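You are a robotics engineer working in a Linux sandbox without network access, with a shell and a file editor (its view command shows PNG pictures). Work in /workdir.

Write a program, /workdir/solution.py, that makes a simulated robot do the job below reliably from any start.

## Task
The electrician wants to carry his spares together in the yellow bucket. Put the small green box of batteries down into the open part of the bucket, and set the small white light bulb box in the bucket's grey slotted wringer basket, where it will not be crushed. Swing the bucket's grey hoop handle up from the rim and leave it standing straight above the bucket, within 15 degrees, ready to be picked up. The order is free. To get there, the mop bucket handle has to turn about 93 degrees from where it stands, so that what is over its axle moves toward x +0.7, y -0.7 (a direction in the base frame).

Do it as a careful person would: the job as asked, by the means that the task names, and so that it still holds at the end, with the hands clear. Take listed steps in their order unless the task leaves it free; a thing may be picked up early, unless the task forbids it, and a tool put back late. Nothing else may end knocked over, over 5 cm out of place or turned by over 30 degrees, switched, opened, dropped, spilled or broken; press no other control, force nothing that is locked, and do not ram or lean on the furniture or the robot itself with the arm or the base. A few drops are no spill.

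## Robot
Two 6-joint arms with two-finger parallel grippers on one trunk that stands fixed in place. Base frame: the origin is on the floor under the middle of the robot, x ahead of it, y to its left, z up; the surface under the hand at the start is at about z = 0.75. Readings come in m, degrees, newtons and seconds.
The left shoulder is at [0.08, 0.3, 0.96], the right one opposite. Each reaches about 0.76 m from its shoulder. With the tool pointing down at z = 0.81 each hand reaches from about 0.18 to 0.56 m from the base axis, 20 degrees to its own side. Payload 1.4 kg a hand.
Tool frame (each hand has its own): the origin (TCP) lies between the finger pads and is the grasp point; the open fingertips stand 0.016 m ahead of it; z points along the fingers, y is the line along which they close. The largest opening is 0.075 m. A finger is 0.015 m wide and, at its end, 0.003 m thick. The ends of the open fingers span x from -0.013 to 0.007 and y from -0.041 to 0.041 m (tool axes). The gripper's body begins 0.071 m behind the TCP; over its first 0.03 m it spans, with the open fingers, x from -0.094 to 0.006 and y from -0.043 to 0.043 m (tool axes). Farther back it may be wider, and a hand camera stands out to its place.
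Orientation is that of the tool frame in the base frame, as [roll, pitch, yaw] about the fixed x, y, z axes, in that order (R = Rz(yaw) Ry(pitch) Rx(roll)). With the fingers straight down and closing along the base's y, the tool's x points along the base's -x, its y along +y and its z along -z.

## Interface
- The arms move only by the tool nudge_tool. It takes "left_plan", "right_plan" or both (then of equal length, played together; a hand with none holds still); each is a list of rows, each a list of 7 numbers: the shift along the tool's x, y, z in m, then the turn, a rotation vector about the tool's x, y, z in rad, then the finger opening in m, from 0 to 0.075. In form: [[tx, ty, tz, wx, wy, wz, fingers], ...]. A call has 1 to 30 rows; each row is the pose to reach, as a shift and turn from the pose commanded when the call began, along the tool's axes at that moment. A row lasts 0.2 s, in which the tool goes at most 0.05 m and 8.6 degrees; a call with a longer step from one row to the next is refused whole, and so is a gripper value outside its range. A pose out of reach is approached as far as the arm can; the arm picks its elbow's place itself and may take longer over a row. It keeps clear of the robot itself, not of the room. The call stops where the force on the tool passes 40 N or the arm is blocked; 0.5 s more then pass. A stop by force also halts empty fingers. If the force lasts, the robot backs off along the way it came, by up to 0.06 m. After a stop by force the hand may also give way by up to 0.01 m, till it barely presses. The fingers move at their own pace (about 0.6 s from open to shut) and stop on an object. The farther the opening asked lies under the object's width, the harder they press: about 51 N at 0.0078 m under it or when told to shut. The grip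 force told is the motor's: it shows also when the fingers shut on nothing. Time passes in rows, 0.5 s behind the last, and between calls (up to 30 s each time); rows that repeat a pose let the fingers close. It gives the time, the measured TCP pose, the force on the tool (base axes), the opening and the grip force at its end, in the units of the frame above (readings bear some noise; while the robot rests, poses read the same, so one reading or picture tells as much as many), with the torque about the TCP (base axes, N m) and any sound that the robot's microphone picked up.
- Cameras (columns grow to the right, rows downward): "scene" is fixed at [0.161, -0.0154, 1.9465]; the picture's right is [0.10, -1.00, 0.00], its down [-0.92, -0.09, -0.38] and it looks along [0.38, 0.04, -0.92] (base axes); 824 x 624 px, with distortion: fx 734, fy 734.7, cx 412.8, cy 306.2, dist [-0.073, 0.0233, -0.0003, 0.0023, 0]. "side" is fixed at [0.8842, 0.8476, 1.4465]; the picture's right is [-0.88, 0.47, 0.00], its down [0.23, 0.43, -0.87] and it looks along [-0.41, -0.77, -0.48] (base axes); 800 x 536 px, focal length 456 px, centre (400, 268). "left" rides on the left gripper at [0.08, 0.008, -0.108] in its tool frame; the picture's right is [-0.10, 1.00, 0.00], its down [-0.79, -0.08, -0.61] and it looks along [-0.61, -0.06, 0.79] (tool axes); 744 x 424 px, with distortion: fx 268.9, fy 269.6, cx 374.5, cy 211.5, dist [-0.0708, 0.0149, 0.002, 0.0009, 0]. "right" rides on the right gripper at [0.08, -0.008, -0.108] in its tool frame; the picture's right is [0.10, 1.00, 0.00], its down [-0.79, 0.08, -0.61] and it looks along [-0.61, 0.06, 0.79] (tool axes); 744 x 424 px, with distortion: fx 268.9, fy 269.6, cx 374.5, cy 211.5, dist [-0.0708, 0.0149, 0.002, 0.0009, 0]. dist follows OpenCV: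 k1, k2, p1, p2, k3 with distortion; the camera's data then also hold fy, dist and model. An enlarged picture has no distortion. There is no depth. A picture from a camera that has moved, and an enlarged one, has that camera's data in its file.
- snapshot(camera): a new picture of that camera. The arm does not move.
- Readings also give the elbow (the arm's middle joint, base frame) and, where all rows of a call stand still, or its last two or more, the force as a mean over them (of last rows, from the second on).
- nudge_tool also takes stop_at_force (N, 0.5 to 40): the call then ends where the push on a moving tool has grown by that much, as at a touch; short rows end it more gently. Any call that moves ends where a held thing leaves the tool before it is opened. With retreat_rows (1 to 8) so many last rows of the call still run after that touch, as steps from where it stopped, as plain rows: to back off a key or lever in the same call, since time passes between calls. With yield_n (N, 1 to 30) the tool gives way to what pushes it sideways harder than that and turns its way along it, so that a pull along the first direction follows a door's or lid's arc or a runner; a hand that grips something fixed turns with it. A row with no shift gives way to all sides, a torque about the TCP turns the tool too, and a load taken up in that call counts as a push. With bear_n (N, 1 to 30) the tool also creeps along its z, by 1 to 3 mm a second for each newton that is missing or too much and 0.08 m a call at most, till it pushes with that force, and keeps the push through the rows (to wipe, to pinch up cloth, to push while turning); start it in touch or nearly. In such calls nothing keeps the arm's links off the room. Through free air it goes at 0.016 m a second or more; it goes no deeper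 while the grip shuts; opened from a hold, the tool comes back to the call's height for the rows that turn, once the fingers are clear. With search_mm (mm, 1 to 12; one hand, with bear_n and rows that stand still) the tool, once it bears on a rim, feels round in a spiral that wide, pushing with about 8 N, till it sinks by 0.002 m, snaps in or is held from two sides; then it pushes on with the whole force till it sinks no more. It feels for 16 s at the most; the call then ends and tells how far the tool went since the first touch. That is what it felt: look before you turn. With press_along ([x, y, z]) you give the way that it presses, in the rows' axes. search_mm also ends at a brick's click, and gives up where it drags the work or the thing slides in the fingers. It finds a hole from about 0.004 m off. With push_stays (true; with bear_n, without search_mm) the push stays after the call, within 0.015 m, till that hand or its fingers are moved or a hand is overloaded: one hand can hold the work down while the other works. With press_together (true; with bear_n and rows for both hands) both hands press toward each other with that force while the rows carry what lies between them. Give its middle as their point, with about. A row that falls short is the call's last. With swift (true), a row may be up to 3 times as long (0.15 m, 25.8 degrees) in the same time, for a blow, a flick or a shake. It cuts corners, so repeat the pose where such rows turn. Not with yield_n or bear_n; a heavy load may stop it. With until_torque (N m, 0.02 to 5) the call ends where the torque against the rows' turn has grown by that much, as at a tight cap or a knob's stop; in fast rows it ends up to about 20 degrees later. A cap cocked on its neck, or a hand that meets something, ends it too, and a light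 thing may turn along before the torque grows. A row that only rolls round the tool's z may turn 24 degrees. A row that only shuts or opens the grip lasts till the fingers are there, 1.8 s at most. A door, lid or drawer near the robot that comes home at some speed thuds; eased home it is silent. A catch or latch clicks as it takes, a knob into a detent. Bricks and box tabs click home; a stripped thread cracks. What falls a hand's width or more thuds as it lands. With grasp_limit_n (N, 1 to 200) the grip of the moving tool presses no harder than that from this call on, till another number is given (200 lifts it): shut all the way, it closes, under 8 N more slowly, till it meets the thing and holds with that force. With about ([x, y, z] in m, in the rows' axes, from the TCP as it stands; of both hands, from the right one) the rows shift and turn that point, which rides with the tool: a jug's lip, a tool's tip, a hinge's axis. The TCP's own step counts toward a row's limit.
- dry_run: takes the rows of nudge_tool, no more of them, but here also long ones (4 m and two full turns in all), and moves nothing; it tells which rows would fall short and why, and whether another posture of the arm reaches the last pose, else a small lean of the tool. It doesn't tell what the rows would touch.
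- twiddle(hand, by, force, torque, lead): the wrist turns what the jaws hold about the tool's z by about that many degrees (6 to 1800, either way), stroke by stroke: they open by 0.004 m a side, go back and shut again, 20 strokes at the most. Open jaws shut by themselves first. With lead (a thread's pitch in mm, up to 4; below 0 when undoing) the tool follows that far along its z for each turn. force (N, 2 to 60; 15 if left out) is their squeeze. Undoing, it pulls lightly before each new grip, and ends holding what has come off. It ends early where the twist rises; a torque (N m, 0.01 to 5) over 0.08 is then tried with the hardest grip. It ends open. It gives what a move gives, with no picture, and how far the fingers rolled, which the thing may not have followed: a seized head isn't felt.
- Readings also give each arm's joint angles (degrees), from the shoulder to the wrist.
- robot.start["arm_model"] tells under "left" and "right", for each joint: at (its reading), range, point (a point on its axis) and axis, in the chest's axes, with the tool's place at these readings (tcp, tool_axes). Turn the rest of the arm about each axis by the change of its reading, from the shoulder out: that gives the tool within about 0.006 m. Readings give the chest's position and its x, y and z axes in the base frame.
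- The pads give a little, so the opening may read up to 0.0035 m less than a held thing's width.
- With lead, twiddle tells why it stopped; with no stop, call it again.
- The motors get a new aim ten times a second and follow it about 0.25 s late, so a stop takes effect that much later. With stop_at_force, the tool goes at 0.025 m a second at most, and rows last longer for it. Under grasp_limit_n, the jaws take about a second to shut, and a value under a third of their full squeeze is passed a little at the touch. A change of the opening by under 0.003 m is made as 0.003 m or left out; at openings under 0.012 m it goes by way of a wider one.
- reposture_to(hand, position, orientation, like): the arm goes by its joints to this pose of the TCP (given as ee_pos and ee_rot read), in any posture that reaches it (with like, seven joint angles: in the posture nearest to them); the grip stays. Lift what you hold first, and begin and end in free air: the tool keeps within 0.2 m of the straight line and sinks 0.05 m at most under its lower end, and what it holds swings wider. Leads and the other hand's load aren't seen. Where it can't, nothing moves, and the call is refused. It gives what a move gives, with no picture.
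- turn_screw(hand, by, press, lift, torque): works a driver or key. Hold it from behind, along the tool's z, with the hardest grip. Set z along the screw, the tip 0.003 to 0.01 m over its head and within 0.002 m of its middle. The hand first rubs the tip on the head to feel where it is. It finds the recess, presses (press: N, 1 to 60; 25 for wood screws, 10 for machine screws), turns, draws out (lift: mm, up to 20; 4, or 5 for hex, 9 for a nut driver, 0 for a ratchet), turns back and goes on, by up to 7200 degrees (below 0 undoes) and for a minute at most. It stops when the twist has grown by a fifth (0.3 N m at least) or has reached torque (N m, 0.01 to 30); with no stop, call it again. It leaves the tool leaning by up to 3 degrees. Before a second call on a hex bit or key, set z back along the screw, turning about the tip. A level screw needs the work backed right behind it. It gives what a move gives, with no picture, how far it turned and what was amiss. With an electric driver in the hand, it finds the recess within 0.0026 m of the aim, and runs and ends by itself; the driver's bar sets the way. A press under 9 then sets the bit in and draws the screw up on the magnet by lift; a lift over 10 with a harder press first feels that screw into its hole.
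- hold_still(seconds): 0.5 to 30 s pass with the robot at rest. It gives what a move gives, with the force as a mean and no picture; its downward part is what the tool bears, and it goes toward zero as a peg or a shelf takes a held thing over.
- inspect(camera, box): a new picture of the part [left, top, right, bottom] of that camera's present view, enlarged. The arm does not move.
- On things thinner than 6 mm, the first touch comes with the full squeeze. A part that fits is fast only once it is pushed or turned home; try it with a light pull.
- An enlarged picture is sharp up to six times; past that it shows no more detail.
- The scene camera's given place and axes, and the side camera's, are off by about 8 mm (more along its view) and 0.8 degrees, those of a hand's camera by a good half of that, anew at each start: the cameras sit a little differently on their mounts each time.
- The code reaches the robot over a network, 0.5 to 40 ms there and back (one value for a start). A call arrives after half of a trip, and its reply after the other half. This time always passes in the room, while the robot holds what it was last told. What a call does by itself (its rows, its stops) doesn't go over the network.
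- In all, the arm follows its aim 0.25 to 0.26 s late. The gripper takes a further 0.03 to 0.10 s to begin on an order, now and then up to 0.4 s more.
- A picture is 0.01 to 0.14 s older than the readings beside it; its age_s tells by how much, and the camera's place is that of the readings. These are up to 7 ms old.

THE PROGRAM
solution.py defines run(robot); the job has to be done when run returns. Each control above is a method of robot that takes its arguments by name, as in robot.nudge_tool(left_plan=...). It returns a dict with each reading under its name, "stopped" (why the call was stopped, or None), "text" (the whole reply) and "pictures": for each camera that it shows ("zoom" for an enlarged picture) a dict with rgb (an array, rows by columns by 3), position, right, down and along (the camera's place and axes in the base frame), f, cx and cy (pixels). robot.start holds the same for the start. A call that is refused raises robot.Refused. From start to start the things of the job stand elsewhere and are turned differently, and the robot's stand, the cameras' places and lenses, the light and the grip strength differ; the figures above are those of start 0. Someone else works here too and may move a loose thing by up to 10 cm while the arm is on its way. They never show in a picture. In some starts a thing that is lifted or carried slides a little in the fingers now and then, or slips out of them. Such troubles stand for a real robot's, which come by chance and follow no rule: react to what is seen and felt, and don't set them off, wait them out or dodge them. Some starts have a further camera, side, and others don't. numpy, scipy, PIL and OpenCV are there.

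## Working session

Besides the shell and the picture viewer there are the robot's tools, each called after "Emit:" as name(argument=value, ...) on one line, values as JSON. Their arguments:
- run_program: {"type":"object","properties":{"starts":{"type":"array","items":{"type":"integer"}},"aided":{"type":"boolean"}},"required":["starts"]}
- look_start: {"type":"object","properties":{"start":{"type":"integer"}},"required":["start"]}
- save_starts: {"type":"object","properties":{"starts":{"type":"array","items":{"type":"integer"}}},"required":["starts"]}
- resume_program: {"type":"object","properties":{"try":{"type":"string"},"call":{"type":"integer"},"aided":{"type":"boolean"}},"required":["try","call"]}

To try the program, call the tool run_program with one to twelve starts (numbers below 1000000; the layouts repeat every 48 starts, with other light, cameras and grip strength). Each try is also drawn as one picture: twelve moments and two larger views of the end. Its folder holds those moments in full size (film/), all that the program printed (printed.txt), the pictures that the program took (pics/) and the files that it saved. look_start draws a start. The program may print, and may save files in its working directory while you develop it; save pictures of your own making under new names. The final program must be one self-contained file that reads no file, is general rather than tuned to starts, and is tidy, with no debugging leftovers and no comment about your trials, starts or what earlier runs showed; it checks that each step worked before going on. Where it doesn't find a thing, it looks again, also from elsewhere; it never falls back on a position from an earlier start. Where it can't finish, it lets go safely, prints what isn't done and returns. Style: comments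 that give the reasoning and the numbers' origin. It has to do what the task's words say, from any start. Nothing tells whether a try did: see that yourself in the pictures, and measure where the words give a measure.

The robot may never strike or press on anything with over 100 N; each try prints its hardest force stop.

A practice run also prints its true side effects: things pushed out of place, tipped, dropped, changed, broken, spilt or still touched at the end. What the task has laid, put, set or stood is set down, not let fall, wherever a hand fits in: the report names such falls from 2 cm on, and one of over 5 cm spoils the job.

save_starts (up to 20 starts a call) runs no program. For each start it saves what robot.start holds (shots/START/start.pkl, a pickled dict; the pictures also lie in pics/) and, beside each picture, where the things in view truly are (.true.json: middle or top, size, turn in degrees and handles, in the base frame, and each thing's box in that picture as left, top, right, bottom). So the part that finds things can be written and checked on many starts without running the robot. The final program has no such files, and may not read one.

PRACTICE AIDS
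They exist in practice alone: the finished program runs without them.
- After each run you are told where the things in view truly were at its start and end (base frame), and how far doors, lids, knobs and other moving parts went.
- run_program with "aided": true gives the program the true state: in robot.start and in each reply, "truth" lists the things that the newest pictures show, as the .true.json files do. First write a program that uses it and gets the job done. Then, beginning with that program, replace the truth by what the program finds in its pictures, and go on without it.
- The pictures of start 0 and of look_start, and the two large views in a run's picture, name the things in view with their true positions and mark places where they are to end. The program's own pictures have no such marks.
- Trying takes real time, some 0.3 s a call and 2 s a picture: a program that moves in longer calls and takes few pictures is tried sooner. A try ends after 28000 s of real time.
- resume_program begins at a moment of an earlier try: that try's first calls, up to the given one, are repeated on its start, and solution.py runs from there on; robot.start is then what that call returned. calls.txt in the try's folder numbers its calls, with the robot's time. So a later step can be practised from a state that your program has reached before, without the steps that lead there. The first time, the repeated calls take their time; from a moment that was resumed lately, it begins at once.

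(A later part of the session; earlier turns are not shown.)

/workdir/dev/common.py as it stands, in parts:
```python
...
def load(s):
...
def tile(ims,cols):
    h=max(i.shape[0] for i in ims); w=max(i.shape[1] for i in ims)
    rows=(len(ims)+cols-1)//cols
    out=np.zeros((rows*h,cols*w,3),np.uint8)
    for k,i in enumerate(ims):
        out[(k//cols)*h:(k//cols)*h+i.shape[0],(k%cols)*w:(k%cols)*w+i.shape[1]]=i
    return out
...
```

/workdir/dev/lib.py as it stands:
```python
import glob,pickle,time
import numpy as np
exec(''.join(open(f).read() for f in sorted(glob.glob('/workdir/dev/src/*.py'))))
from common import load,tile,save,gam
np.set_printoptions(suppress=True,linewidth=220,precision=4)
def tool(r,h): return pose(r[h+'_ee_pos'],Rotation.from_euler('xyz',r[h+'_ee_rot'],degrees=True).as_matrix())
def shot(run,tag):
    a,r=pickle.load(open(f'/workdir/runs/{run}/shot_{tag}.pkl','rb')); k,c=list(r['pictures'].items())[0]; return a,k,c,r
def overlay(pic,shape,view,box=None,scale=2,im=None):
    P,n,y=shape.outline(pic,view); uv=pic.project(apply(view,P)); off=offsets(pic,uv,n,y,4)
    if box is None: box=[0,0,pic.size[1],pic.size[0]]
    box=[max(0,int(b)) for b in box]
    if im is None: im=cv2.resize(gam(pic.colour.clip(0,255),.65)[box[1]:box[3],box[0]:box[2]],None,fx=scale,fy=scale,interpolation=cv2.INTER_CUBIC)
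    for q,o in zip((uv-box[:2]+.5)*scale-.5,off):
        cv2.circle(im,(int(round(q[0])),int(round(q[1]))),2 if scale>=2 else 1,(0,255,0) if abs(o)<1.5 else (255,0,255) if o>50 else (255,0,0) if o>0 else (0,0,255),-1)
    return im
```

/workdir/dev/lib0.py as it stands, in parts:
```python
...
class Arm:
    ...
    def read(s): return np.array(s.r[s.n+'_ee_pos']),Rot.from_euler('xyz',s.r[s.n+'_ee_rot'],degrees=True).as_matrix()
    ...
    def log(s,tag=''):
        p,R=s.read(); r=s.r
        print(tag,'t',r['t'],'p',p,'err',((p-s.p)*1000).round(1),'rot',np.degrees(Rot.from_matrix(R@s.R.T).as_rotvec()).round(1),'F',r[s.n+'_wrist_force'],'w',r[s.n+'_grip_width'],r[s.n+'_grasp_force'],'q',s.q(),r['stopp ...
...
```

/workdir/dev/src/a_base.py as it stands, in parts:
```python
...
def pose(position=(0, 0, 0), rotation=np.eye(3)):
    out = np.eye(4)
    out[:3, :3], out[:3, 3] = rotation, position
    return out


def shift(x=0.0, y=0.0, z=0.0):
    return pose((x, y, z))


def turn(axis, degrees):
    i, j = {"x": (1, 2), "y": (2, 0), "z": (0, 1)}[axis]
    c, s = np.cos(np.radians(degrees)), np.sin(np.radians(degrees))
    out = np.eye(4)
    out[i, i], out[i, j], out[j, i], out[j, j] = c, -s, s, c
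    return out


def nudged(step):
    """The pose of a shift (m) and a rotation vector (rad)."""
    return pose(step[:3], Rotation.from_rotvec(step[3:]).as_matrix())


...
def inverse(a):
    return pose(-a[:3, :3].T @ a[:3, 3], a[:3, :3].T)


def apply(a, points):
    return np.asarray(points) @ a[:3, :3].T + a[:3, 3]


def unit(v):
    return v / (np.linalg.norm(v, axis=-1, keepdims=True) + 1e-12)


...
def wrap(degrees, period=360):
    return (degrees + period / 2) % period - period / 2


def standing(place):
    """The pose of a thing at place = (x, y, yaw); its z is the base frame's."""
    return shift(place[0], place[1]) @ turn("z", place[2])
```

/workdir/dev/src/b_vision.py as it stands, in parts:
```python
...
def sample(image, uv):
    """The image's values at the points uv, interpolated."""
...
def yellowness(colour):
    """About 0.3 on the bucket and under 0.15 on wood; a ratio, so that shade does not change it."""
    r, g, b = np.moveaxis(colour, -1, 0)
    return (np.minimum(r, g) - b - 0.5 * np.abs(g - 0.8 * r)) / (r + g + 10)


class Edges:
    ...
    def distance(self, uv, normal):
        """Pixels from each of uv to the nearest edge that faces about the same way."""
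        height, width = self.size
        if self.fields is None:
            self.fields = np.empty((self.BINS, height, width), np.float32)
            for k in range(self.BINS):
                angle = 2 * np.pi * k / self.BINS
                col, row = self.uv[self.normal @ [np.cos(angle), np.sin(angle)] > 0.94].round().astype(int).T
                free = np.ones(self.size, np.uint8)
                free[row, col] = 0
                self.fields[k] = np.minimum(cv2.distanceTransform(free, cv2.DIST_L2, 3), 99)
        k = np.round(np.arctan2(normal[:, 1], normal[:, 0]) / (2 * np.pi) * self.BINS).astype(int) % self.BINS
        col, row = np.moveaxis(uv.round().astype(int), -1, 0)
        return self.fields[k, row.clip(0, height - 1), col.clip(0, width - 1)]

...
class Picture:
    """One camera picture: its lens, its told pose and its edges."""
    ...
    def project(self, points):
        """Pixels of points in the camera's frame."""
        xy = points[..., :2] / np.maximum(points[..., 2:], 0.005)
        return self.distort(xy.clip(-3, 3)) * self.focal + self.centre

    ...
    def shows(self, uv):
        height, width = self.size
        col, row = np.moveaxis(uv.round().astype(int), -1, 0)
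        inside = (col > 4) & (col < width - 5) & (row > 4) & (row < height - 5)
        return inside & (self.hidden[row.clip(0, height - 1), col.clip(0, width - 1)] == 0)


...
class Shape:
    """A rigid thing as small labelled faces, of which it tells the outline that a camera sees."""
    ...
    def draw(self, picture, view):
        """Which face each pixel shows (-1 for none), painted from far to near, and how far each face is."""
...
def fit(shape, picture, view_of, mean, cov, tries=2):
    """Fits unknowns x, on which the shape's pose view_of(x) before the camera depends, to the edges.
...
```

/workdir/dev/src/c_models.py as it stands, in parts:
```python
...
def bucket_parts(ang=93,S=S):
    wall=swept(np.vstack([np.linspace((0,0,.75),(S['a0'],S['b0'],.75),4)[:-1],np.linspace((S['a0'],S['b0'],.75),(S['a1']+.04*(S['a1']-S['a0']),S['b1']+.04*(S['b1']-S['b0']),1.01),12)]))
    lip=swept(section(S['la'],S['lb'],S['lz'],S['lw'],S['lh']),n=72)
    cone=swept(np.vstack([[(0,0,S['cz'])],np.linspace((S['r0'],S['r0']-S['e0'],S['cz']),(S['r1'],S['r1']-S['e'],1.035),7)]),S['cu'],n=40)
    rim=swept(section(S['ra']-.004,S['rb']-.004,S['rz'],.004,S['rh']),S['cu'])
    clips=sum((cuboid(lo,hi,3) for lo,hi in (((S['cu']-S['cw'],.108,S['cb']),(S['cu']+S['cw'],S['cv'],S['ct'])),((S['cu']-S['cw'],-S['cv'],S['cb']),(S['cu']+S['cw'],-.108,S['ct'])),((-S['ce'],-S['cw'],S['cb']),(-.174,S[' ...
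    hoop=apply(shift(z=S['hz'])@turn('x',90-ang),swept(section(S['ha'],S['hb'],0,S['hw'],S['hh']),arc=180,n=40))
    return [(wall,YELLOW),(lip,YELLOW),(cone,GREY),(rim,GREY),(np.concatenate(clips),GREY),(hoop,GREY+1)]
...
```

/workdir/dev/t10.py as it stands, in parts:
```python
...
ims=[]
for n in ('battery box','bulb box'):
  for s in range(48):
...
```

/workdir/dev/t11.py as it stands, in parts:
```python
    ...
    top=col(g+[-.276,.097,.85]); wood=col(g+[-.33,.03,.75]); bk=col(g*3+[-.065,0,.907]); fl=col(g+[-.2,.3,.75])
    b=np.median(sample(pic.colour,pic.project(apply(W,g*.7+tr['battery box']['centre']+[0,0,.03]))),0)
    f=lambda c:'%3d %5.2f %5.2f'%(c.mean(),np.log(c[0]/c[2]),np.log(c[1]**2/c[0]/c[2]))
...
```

```bash
cd /workdir/dev && python3 - <<'E'
s=open('src/b_vision.py').read()
s=s.replace("np.arctan2(normal[:, 1], normal[:, 0])","np.arctan2(normal[..., 1], normal[..., 0])")
open('src/b_vision.py','w').write(s)
E
cat > src/d_boxes.py <<'E'

TABLE = 0.75


def ramp(x, low, high):
    return np.clip((x - low) / (high - low), 0, 1)


def green(colour):
    r, g, b = np.moveaxis(np.log(colour + 6), -1, 0)
    return ramp(g - r, -0.02, 0.1) * ramp(g - b, 0.15, 0.3)


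def blue(colour):
    r, _, b = np.moveaxis(np.log(colour + 6), -1, 0)
    return ramp(b - r, 0.0, 0.25)


def pale(colour):
    """White card, also in the warm shade: brighter than the floor and less brown than the table."""
    r, _, b = np.moveaxis(np.log(colour + 6), -1, 0)
    return ramp(b, 3.3, 3.9) * ramp(r - b, 0.6, 0.25) * ramp(r - b, -0.2, 0.0)


class Box:
    """A carton: a cuboid round its own middle, with a main colour and perhaps a blue band under its top."""

    def __init__(self, name, size, colour, band=False):
        self.name, self.size, self.colour, self.band = name, np.array(size), colour, band
        self.normals = np.vstack([np.eye(3), -np.eye(3)])
        sides = [(i, j) for i in range(6) for j in range(i) if (i - j) % 3]
        steps = np.linspace(-0.82, 0.82, 8)[:, None]
        # Points along the twelve edges, with the two sides that meet there.
        self.sides = np.repeat(sides, 8, 0)
        along = np.cross(self.normals[self.sides[:, 0]], self.normals[self.sides[:, 1]])
        self.along, self.points = along, (self.normals[self.sides].sum(1) + along * np.tile(steps, (12, 1))) * self.size / 2
        # Nine spots on each side, and three on the band of each upright side.
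        grid = np.array([(a, b) for a in (-0.6, 0, 0.6) for b in (-0.6, 0, 0.6)])
        self.spots = np.vstack([np.insert(grid, k % 3, self.normals[k].sum(), 1) for k in range(6)]) * self.size / 2
        self.spot_side = np.arange(6).repeat(9)
        self.on_band = (self.spot_side % 3 != 2) & (self.spots[:, 2] > 0.01) & band
        self.spots[self.on_band, 2] = self.size[2] / 2 - 0.005

    def seen(self, picture, views):
        """For many poses: how squarely each side is seen, and the edge points' pixels, normals and weights."""
        turned, middle = views[:, :3, :3].transpose(0, 2, 1), views[:, None, :3, 3]
        facing = -(self.normals @ turned * unit(self.normals * self.size / 2 @ turned + middle)).sum(2)
        uv, ahead = (picture.project((self.points + d * self.along) @ turned + middle) for d in (0, 0.004))
        normal = unit(ahead - uv)[..., ::-1] * [1, -1]
        length = np.linalg.norm(ahead - uv, axis=2) * np.abs(self.along @ self.size)
        pair = facing[:, self.sides]
        # An edge between two visible sides shows only by shading, so it counts less than the outline.
        weight = length * (pair.max(2) > 0) * np.where(pair.min(2) > 0, 0.4, 1.0)
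        return facing, uv, normal, weight

    def outline(self, picture, view):
        _, uv, normal, weight = (a[0] for a in self.seen(picture, view[None]))
        keep = (weight > 0.15 * weight.max()) & picture.shows(uv)
        return self.points[keep], normal[keep], np.zeros(keep.sum(), bool)

    def likeness(self, picture, views, blur):
        """From 0 to 1, how well the picture shows the box at each of the poses."""
        facing, uv, normal, weight = self.seen(picture, views)
        shown = picture.shows(uv)
        weight = weight / weight.sum(1, keepdims=True).clip(1e-9)
        near = lambda at: 1 / (1 + (picture.plain.distance(at, normal) / blur) ** 2)
        # Print and slots have edges everywhere: an edge counts less when there are more just outside it.
        outward = normal * np.sign((normal * (uv - uv.mean(1, keepdims=True))).sum(2, keepdims=True))
        outside = uv + (2.5 * blur + 2) * outward
        edges = (weight * np.where(shown, near(uv) * (1 - 0.5 * near(outside)), 0.35)).sum(1)
        spots = picture.project(self.spots @ views[:, :3, :3].transpose(0, 2, 1) + views[:, None, :3, 3])
        colours, area = sample(picture.colour, spots), facing[:, self.spot_side].clip(0) * picture.shows(spots)
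        inside = (self.colour(colours) * area * ~self.on_band).sum(1) / ((area * ~self.on_band).sum(1) + 0.5)
        around = (weight * self.colour(sample(picture.colour, outside))).sum(1)
        band = (blue(colours) * area * self.on_band).sum(1) / ((area * self.on_band).sum(1) + 0.5)
        return edges * (0.3 + 0.7 * ramp(inside, 0, 0.6)) * (1 - 0.4 * around) * (1 + 0.3 * band)

    def resting(self, upright):
        """The box's pose on the table over the origin, with its own axis number upright pointing up."""
        lying = (turn("y", -90) , turn("x", 90), np.eye(4))[upright]
        return shift(z=TABLE + self.size[upright] / 2) @ lying

    def candidates(self, picture, camera, near, radius, upright=2, count=3):
        """The likeliest places (x, y, yaw) within radius of the point near, as (likeness, place)."""
        rest, base = self.resting(upright), inverse(camera)
        rng = np.random.default_rng(0)

        def views(places):
            poses = np.tile(np.eye(4), (len(places), 1, 1))
            poses[:, :3, :3] = Rotation.from_rotvec(np.radians(places[:, 2:]) * UP).as_matrix()
            poses[:, :2, 3] = places[:, :2]
            return base @ poses @ rest

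        grid = near[:2] + np.mgrid[-radius:radius:0.008, -radius:radius:0.008].reshape(2, -1).T
        middles = apply(base, np.insert(grid, 2, rest[2, 3], 1))
        uv = picture.project(middles)
        tint = cv2.blur(self.colour(picture.colour), (7, 7))
        keep = picture.shows(uv) & (middles[:, 2] > 0.05) & (np.linalg.norm(grid - near[:2], axis=1) < radius)
        grid = grid[keep & (sample(tint, uv) > 0.15)]
        if not len(grid):
            return []
        pixel = np.median(np.linalg.norm(middles[keep], axis=1)) / picture.focal[0]
        period = 90 if self.band and upright == 2 else 360 if self.band else 180
        places = np.array([(x, y, yaw) for x, y in grid for yaw in range(0, period, 15)])
        merit = np.concatenate([self.likeness(picture, views(part), max(2, 0.004 / pixel))
                                for part in np.array_split(places, len(places) // 2000 + 1)])
        found = []
        for _ in range(3 * count):
            if merit.max() <= 0:
                break
            best = places[merit.argmax()]
            merit[(np.linalg.norm(places[:, :2] - best[:2], axis=1) < 0.02) & (np.abs(wrap(places[:, 2] - best[2], period)) < 40)] = 0
            for scatter in (1.0, 0.5, 0.2):
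                trials = np.vstack([best, best + scatter * rng.normal(size=(150, 3)) * [0.004, 0.004, 6]])
                likeness = self.likeness(picture, views(trials), max(1.2, 0.002 / pixel))
                best = trials[likeness.argmax()]
            found.append((likeness.max(), best))
        return sorted(found, key=lambda item: -item[0])[:count]


BATTERY = Box("battery box", (0.08, 0.04, 0.06), green)
BULB = Box("bulb box", (0.05, 0.05, 0.1), pale, band=True)


def bucket_guess(picture):
    """A rough place of the bucket in a fixed camera's picture: where its lip and basket explain the colours."""
    t = np.radians(np.arange(0, 360, 10))
    ring = lambda a, b, z, centre=0.0: np.stack([centre + a * np.cos(t), b * np.sin(t), z + 0 * t], 1)
    open_part = np.array([(u, v, 1.01) for u in (0.08, 0.11, 0.14) for v in (-0.06, -0.03, 0, 0.03, 0.06)])
    wanted = [(open_part, 1.0), (ring(0.183, 0.133, 1.015)[np.cos(t) > 0], 1.0),
              (ring(0.1, 0.1, 1.04, -0.065), -1.0), (ring(0.06, 0.06, 1.04, -0.065), -0.5), (ring(0.2, 0.15, 1.0), -0.3)]
    points = np.vstack([p for p, _ in wanted])
    weights = np.concatenate([np.full(len(p), w / len(p)) for p, w in wanted])
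    yellow = cv2.GaussianBlur(ramp(yellowness(picture.colour), 0.15, 0.22), (0, 0), 2)
    r, _, b = np.moveaxis(np.log(picture.colour + 6), -1, 0)
    grey = cv2.GaussianBlur(ramp(r - b, 0.35, 0.2) * ramp(b, 3.6, 4.0), (0, 0), 2)
    grid = np.mgrid[0.2:0.9:0.015, -0.5:0.5:0.015].reshape(2, -1).T
    found = []
    for yaw in range(0, 360, 10):
        world = apply(turn("z", yaw), points) + np.insert(grid, 2, 0, 1)[:, None]
        uv = picture.project(apply(inverse(picture.pose), world))
        merit = sample(yellow, uv) @ weights + sample(grey, uv) @ (-weights * (weights < -0.01))
        found.append((merit.max(), np.r_[grid[merit.argmax()], yaw]))
    return max(found, key=lambda item: item[0])
E
cat > t12.py <<'E'
from lib import *
import sys
sh=Shape(bucket_parts()); ims=[]
for s in range(int(sys.argv[1]),48,2):
    st,tr=load(s); pic=Picture(st['pictures']['scene']); t0=time.time(); bt=np.r_[tr['mop bucket']['centre'][:2],45]
    m,g=bucket_guess(pic); t1=time.time()
    share,x,C=fit(sh,pic,lambda x:inverse(pic.pose@nudged(x[3:]))@standing(x[:3]),np.r_[g,np.zeros(6)],np.diag([.02,.02,12,.004,.004,.009,.007,.007,.007])**2); t2=time.time()
    cam=pic.pose@nudged(x[3:]); pic.hidden[sh.draw(pic,inverse(cam)@standing(x[:3]))[0]>=0]=1
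    o='%2d guess %.2f %s fit %.2f %s'%(s,m,((g-bt)*[1e3,1e3,1]).round(),share,((x[:3]-bt)*[1e3,1e3,1]).round(1))
    for box,near,r,per in((BATTERY,np.array([.55,.2]),.45,180),(BULB,np.array([.35,-.2]),.35,90)):
        T=np.r_[tr[box.name]['centre'][:2],tr[box.name]['yaw']] if box.name in tr else np.r_[apply(standing(bt),[-.276,.097,0])[:2],45]
        c=box.candidates(pic,cam,near,r); o+=' |'
        for l,p in c: d=p-T-np.r_[(x[:3]-bt)[:2],0]; o+=' %.2f'%l+('(%d,%d,%d)'%(d[0]*1e3,d[1]*1e3,wrap(d[2],per)) if np.hypot(*d[:2])<.04 else '[%.2f,%.2f]'%tuple(p[:2]))
    print(o,'%.1f %.1f %.1f'%(t1-t0,t2-t1,time.time()-t2),flush=True)
E
export OMP_NUM_THREADS=1; (timeout 500 python3 t12.py 0 > o1.txt 2>&1 & timeout 500 python3 t12.py 1 > o2.txt 2>&1; wait); cat o1.txt o2.txt
```

```text
 0 guess 3.21 [-17.   4.  -5.] fit 0.83 [-1.2 10.   0.6] | 0.58(0,4,0) 0.41(6,18,3) 0.31(-7,-20,8) | 0.73(-3,-1,0) 0.37(-17,-16,0) 0.35(-23,15,7) 1.2 0.7 0.7
 2 guess 3.10 [-2. -0. -5.] fit 0.80 [ 3.8  0.7 -0.5] | 0.70(6,2,1) 0.38(-26,-1,2) 0.35(33,1,4) | 0.47(-6,6,0) 0.39[0.25,-0.01] 0.39(-32,-18,0) 1.2 0.7 0.7
 4 guess 3.15 [ 7. -2. -5.] fit 0.88 [ 7.   0.1 -0.9] | 0.64(9,1,0) 0.43(2,11,-2) 0.38(8,-25,-82) | 0.52(0,3,-1) 0.38[0.39,0.02] 0.37[0.27,-0.36] 1.2 0.6 0.9
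 6 guess 3.17 [ -8. -32.   5.] fit 0.92 [ -0.1 -17.4  -0.3] | 0.65(2,3,3) 0.41(-7,6,1) 0.40(35,-4,1) | 0.49(-2,1,0) 0.37[0.41,-0.49] 0.31[0.42,-0.40] 1.3 0.6 0.9
 8 guess 2.98 [-38.  -2. -15.] fit 0.86 [-3.  -2.4  0.4] | 0.67(0,6,0) 0.42(-19,13,0) 0.38(-4,8,-11) | 0.57(0,0,0) 0.38(-15,15,-7) 0.34[0.20,0.08] 1.1 0.6 0.8
10 guess 3.24 [-17.  19.  -5.] fit 0.72 [-14.1  18.2   0.9] | 0.61(-9,11,1) 0.54(-11,20,0) 0.47(-3,-15,3) | 0.39[0.22,0.11] 0.38[0.44,-0.26] 0.38(-3,0,2) 1.2 0.6 0.8
12 guess 3.28 [ -2. -11.  -5.] fit 0.79 [ 0.  -5.5 -0.4] | 0.69(3,1,-1) 0.34(27,9,24) 0.31(10,21,2) | 0.56(-2,0,0) 0.35[0.37,-0.38] 0.34[0.25,-0.53] 1.2 0.6 0.9
14 guess 3.14 [ -2. -11.  -5.] fit 0.85 [6.6 2.2 1. ] | 0.67(0,6,0) 0.45(-10,-1,-7) 0.34(-19,27,-4) | 0.66(-1,-4,0) 0.33(-20,14,0) 0.31(-16,-20,0) 1.2 0.6 0.8
16 guess 3.21 [-2.  4.  5.] fit 0.84 [5.5 6.8 0.5] | 0.69(1,3,1) 0.48(-3,-3,1) 0.35(17,29,6) | 0.64(-1,-2,-1) 0.44(-19,15,-5) 0.33[0.48,-0.37] 1.3 0.6 1.0
18 guess 2.98 [  2. -11.   5.] fit 0.83 [-0.9 -9.7 -0.1] | 0.52(-1,3,0) 0.38(0,-5,9) 0.36(14,0,-27) | 0.65(-1,-1,-2) 0.43(-7,-6,-1) 0.38[0.30,0.14] 1.3 0.7 0.7
20 guess 3.05 [ 7. -2.  5.] fit 0.89 [ 1.1 -4.9  0.2] | 0.67(3,4,1) 0.43(-7,1,-10) 0.36(6,2,-22) | 0.60(0,0,3) 0.35[0.42,-0.36] 0.35[0.42,-0.42] 1.3 0.6 1.0
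22 guess 3.24 [3. 9. 5.] fit 0.86 [3.2 8.6 0.2] | 0.64(4,6,0) 0.40(24,-20,4) 0.37(-10,21,6) | 0.55(1,0,0) 0.46(-10,11,-1) 0.43[0.34,-0.40] 1.6 0.6 0.8
24 guess 3.02 [-12. -21.   5.] fit 0.86 [-0.9 -4.8 -0.2] | 0.58(2,0,0) 0.35(25,14,0) 0.29(21,-5,0) | 0.60(-2,0,-1) 0.40(2,-5,0) 0.38(-19,16,-2) 1.3 0.7 0.9
26 guess 3.20 [-12.   9.  -5.] fit 0.84 [-5.8  8.1  0.5] | 0.66(0,1,0) 0.43(0,16,-3) 0.42(1,-11,0) | 0.67(-1,-3,0) 0.35(10,-15,-2) 0.34(-16,13,-1) 1.3 0.6 0.8
28 guess 3.22 [ -2. -11.  -5.] fit 0.82 [  4.1 -12.8  -0.5] | 0.66(9,0,-1) 0.41(-4,-6,23) 0.40(10,16,0) | 0.69(-4,2,0) 0.42(-19,19,-6) 0.38(2,-4,0) 1.3 0.7 0.8
30 guess 2.57 [ 13. -26.   5.] fit 0.83 [ 12.3 -21.2  -0.4] | 0.60(2,0,0) 0.44(8,-4,10) 0.25(-29,-8,1) | 0.53(-1,-2,0) 0.39[0.53,-0.33] 0.37(-21,17,-1) 1.3 0.7 0.6
32 guess 3.17 [13.  4.  5.] fit 0.84 [9.3 1.6 0.3] | 0.64(2,4,1) 0.49(13,0,0) 0.36(-17,12,2) | 0.67(-2,0,0) 0.34[0.14,-0.19] 0.33(-17,16,0) 1.3 0.6 0.9
34 guess 3.14 [-13. -11.   5.] fit 0.78 [-7.7 -3.2 -0.3] | 0.66(0,0,-1) 0.37(-3,-9,9) 0.33(0,23,-81) | 0.59(-3,-1,2) 0.37(18,22,3) 0.36[0.34,-0.20] 1.2 0.6 0.9
36 guess 3.22 [ -2. -11.   5.] fit 0.86 [ 5.9 -6.2 -0.7] | 0.67(7,0,0) 0.59(7,0,2) 0.36(-1,-30,1) | 0.54(-2,0,-1) 0.36(-24,-28,7) 0.35[0.24,-0.39] 1.3 0.7 1.0
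38 guess 2.99 [-2.  4.  5.] fit 0.87 [ 3.2  3.1 -0.3] | 0.62(6,3,0) 0.53(11,-1,0) 0.42(-10,15,5) | 0.49(-1,0,-1) 0.32[0.36,-0.51] 0.32[0.31,0.09] 1.5 0.6 0.8
40 guess 3.19 [-23. -17.   5.] fit 0.85 [-10.7 -12.7  -0.6] | 0.68(4,0,0) 0.48(15,5,0) 0.37(13,23,-88) | 0.57(-4,1,0) 0.42(-9,-6,0) 0.40[0.36,-0.01] 1.1 0.6 0.9
42 guess 3.19 [-2.  4. -5.] fit 0.85 [2.  0.8 0.2] | 0.74(1,3,-1) 0.51(-11,8,1) 0.39(22,-12,-15) | 0.43(-2,-2,0) 0.42(-13,8,0) 0.38[0.34,-0.11] 1.0 0.6 0.8
44 guess 3.14 [-12.  -6.  -5.] fit 0.84 [-4.2  2.3  0.4] | 0.76(0,4,0) 0.48(0,4,-12) 0.37(-22,-14,88) | 0.58(0,-3,4) 0.38[0.26,-0.41] 0.36[0.25,-0.23] 1.2 0.6 0.8
46 guess 3.12 [7. 9. 5.] fit 0.82 [ 6.3 11.   0.1] | 0.78(3,5,0) 0.42(0,35,-82) 0.40(22,-13,0) | 0.49(-14,17,0) 0.48(0,1,3) 0.35[0.30,-0.20] 1.1 0.6 0.7
 1 guess 3.12 [-8. -6.  5.] fit 0.83 [ 1.4 -2.   0.7] | 0.59(-2,2,0) 0.38(13,6,-1) 0.36(-17,13,-5) | 0.64(0,-3,0) 0.44(17,-20,3) 0.41(-20,15,0) 1.3 0.7 0.7
 3 guess 3.13 [ 7. -2. -5.] fit 0.86 [13.3 -7.3  0. ] | 0.71(2,2,1) 0.54(0,2,-7) 0.45(-6,0,7) | 0.58(1,0,0) 0.46(4,3,1) 0.40[0.40,-0.09] 1.2 0.7 0.9
 5 guess 3.21 [13. -0. -5.] fit 0.84 [15.   0.2 -0.5] | 0.60(7,0,0) 0.39(-17,-15,-1) 0.37(-8,-10,-28) | 0.69(-2,1,0) 0.39[0.23,-0.02] 0.37(-9,8,-2) 1.4 0.7 0.8
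 7 guess 3.14 [  7. -17.   5.] fit 0.81 [ 17.7 -11.9   0.6] | 0.70(4,4,0) 0.41(-16,-8,56) 0.38(5,23,6) | 0.61(2,-2,0) 0.36(-16,14,9) 0.35(24,-18,12) 1.4 0.6 0.8
 9 guess 3.23 [-2.  4.  5.] fit 0.85 [-2.8  1.5  0.5] | 0.56(-4,2,0) 0.49(6,7,2) 0.34(-2,20,8) | 0.59(-2,-3,-1) 0.34[0.36,-0.53] 0.34[0.36,-0.49] 1.3 0.6 0.9
11 guess 3.16 [-23.  -6.  -5.] fit 0.87 [-5.8 -4.9 -0.1] | 0.64(2,1,0) 0.59(3,1,-3) 0.45(5,15,-5) | 0.47(-1,0,1) 0.42[0.42,0.00] 0.38[0.28,-0.39] 1.3 0.6 1.0
13 guess 3.26 [-17. -11.  -5.] fit 0.82 [-7.4 -5.9  1.3] | 0.65(-8,7,0) 0.37(12,32,5) 0.32(-10,21,-21) | 0.46(0,-6,1) 0.40[0.20,0.09] 0.35[0.28,0.12] 1.4 0.7 0.8
15 guess 3.30 [ 7. -6. -5.] fit 0.76 [ 4.2 -4.4 -0.1] | 0.58(3,2,0) 0.41(6,6,-11) 0.38(-1,10,-1) | 0.63(1,0,0) 0.38[0.48,-0.38] 0.36[0.56,-0.31] 1.3 0.7 0.8
17 guess 3.17 [ -8. -17.  -5.] fit 0.78 [ -3.1 -17.1   0.4] | 0.78(-2,1,0) 0.43(12,31,-1) 0.38(-10,-17,1) | 0.44(-7,2,1) 0.37(6,16,1) 0.37(-23,-14,0) 1.2 0.6 0.8
19 guess 3.09 [-8.  9.  5.] fit 0.78 [-7.8  9.1 -0.5] | 0.60(4,3,0) 0.38(22,14,2) 0.34(-12,-9,3) | 0.70(-1,3,0) 0.38[0.44,-0.36] 0.37[0.55,-0.29] 1.3 0.6 0.8
21 guess 3.14 [ 13. -11.   5.] fit 0.89 [18.9  1.6 -0. ] | 0.67(3,3,-1) 0.32(25,-22,5) 0.31(-14,2,-28) | 0.63(1,-1,1) 0.39[0.45,-0.48] 0.37[0.34,-0.03] 1.2 0.7 0.9
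23 guess 3.14 [-2.  4.  5.] fit 0.78 [ 0.9  4.8 -1.2] | 0.62(8,-1,0) 0.38(-5,24,-88) 0.35(-32,-4,85) | 0.64(-3,2,0) 0.38(2,11,2) 0.38(-22,-24,16) 1.1 0.6 0.8
25 guess 3.09 [-2. -0. -5.] fit 0.91 [-2.5 -2.9  0.1] | 0.66(1,3,1) 0.36(-7,18,25) 0.35(-15,-5,0) | 0.58(-1,-1,1) 0.30[0.43,-0.50] 0.30[0.13,-0.16] 1.1 0.6 0.7
27 guess 3.26 [-17.  -0.  -5.] fit 0.85 [-8.6  4.2  0.1] | 0.72(2,2,-1) 0.40(31,19,0) 0.38(-26,-20,14) | 0.60(-3,0,0) 0.45(-19,16,0) 0.42[0.33,-0.18] 1.0 0.6 0.7
29 guess 3.14 [-12.  -6.  -5.] fit 0.88 [-1.1 -7.  -0.3] | 0.69(5,0,0) 0.49(-3,5,0) 0.35(4,18,0) | 0.62(-2,0,-1) 0.32[0.46,-0.44] 0.30[0.32,-0.39] 1.1 0.6 0.8
31 guess 2.99 [ 3. -6.  5.] fit 0.84 [7.6 3.2 0. ] | 0.60(6,3,0) 0.31(25,-24,-7) 0.30(31,22,-1) | 0.67(-2,3,1) 0.38(-4,5,3) 0.35[0.14,-0.18] 1.1 0.7 0.7
33 guess 3.29 [-13. -26.   5.] fit 0.77 [ -6.7 -16.3  -0.5] | 0.71(5,0,-2) 0.51(-2,6,-1) 0.39(21,-19,-1) | 0.52(-3,-2,1) 0.39[0.27,-0.22] 0.38(-29,23,-1) 1.2 0.7 0.9
35 guess 3.05 [-2. -0.  5.] fit 0.91 [ 1.3 -6.   0.1] | 0.62(2,3,0) 0.37(14,-16,0) 0.32(-9,23,4) | 0.61(-1,0,0) 0.60(-1,0,1) 0.38[0.20,0.05] 1.2 0.7 0.8
37 guess 3.16 [ 7. -6.  5.] fit 0.88 [14.9 -0.3  0.7] | 0.63(-2,3,1) 0.41(3,16,0) 0.40(11,7,-1) | 0.60(0,-3,2) 0.37[0.54,-0.49] 0.35[0.42,-0.36] 1.1 0.7 0.9
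39 guess 3.17 [ -2. -11.   5.] fit 0.80 [ 0.9 -5.   0. ] | 0.66(0,0,0) 0.38(6,20,3) 0.36(-6,-18,0) | 0.72(-2,-1,0) 0.39(1,2,2) 0.38[0.47,-0.38] 1.2 0.7 0.7
41 guess 2.99 [-12.   9.  -5.] fit 0.86 [-4.9  1.5 -0.2] | 0.70(3,1,-1) 0.47(-8,2,-1) 0.40(23,0,0) | 0.68(-1,0,0) 0.37(-21,19,0) 0.35[0.47,-0.42] 1.2 0.6 0.8
43 guess 2.99 [-17. -15.   5.] fit 0.86 [ 0.3 -6.6  0.1] | 0.58(2,2,0) 0.50(5,0,-1) 0.35(-10,16,0) | 0.57(-3,0,-2) 0.36[0.47,-0.40] 0.34(11,-15,1) 1.1 0.6 0.7
45 guess 3.11 [-32.   4.   5.] fit 0.84 [-16.5  10.1  -0.3] | 0.68(2,5,0) 0.41(-25,-14,-2) 0.37[0.73,0.38] | 0.61(-6,2,0) 0.47(-4,5,3) 0.38[0.28,0.04] 1.1 0.6 0.7
47 guess 3.05 [ 3. -6.  5.] fit 0.86 [ 2.  -6.1 -0.4] | 0.66(7,1,0) 0.49(11,3,3) 0.44(4,-31,0) | 0.54(0,0,0) 0.37(-9,-14,9) 0.35[0.25,-0.23] 1.0 0.6 0.8
```

```bash
cd /workdir; ls; ls dev dev/src; wc -l dev/src/*; cat dev/lib.py; cat dev/src/a_base.py
```

```text
dev
pics
runs
shots
solution.py
start0
dev:
a.png
b.png
common.py
dry.py
fitb.py
gen1.py
hand.pkl
handfit.py
kin.py
lib.py
lib0.py
o1.txt
o2.txt
opt1.py
opt2.py
opt3.py
ov0.png
ov1.png
ov2.png
ov3.png
path1.py
shape.py
shape2.py
src
t1.py
t10.py
t11.py
t12.py
t2.py
t3.py
t4.py
t5.py
t6.py
t7.py
t8.pkl
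t8.py
t9.py
vis.py

dev/src:
a_base.py
b_vision.py
c_models.py
d_boxes.py
   62 dev/src/a_base.py
  268 dev/src/b_vision.py
   51 dev/src/c_models.py
  144 dev/src/d_boxes.py
  525 total
import glob,pickle,time
import numpy as np
exec(''.join(open(f).read() for f in sorted(glob.glob('/workdir/dev/src/*.py'))))
from common import load,tile,save,gam
np.set_printoptions(suppress=True,linewidth=220,precision=4)
def tool(r,h): return pose(r[h+'_ee_pos'],Rotation.from_euler('xyz',r[h+'_ee_rot'],degrees=True).as_matrix())
def shot(run,tag):
    a,r=pickle.load(open(f'/workdir/runs/{run}/shot_{tag}.pkl','rb')); k,c=list(r['pictures'].items())[0]; return a,k,c,r
def overlay(pic,shape,view,box=None,scale=2,im=None):
    P,n,y=shape.outline(pic,view); uv=pic.project(apply(view,P)); off=offsets(pic,uv,n,y,4)
    if box is None: box=[0,0,pic.size[1],pic.size[0]]
    box=[max(0,int(b)) for b in box]
    if im is None: im=cv2.resize(gam(pic.colour.clip(0,255),.65)[box[1]:box[3],box[0]:box[2]],None,fx=scale,fy=scale,interpolation=cv2.INTER_CUBIC)
    for q,o in zip((uv-box[:2]+.5)*scale-.5,off):
        cv2.circle(im,(int(round(q[0])),int(round(q[1]))),2 if scale>=2 else 1,(0,255,0) if abs(o)<1.5 else (255,0,255) if o>50 else (255,0,0) if o>0 else (0,0,255),-1)
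    return im
import cv2
import numpy as np
from scipy.spatial import cKDTree
from scipy.spatial.transform import Rotation

# ---------------------------------------------------------------- geometry
# Poses are 4x4 matrices; lengths are in m and angles in degrees.

UP = np.array([0.0, 0.0, 1.0])


def pose(position=(0, 0, 0), rotation=np.eye(3)):
    out = np.eye(4)
    out[:3, :3], out[:3, 3] = rotation, position
    return out


def shift(x=0.0, y=0.0, z=0.0):
    return pose((x, y, z))


def turn(axis, degrees):
    i, j = {"x": (1, 2), "y": (2, 0), "z": (0, 1)}[axis]
    c, s = np.cos(np.radians(degrees)), np.sin(np.radians(degrees))
    out = np.eye(4)
    out[i, i], out[i, j], out[j, i], out[j, j] = c, -s, s, c
    return out


def nudged(step):
    """The pose of a shift (m) and a rotation vector (rad)."""
    return pose(step[:3], Rotation.from_rotvec(step[3:]).as_matrix())


def step_of(a):
    return np.r_[a[:3, 3], Rotation.from_matrix(a[:3, :3]).as_rotvec()]


def inverse(a):
    return pose(-a[:3, :3].T @ a[:3, 3], a[:3, :3].T)


def apply(a, points):
    return np.asarray(points) @ a[:3, :3].T + a[:3, 3]


def unit(v):
    return v / (np.linalg.norm(v, axis=-1, keepdims=True) + 1e-12)


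def heading(v):
    return np.degrees(np.arctan2(v[1], v[0]))


def wrap(degrees, period=360):
    return (degrees + period / 2) % period - period / 2


def standing(place):
    """The pose of a thing at place = (x, y, yaw); its z is the base frame's."""
    return shift(place[0], place[1]) @ turn("z", place[2])
```

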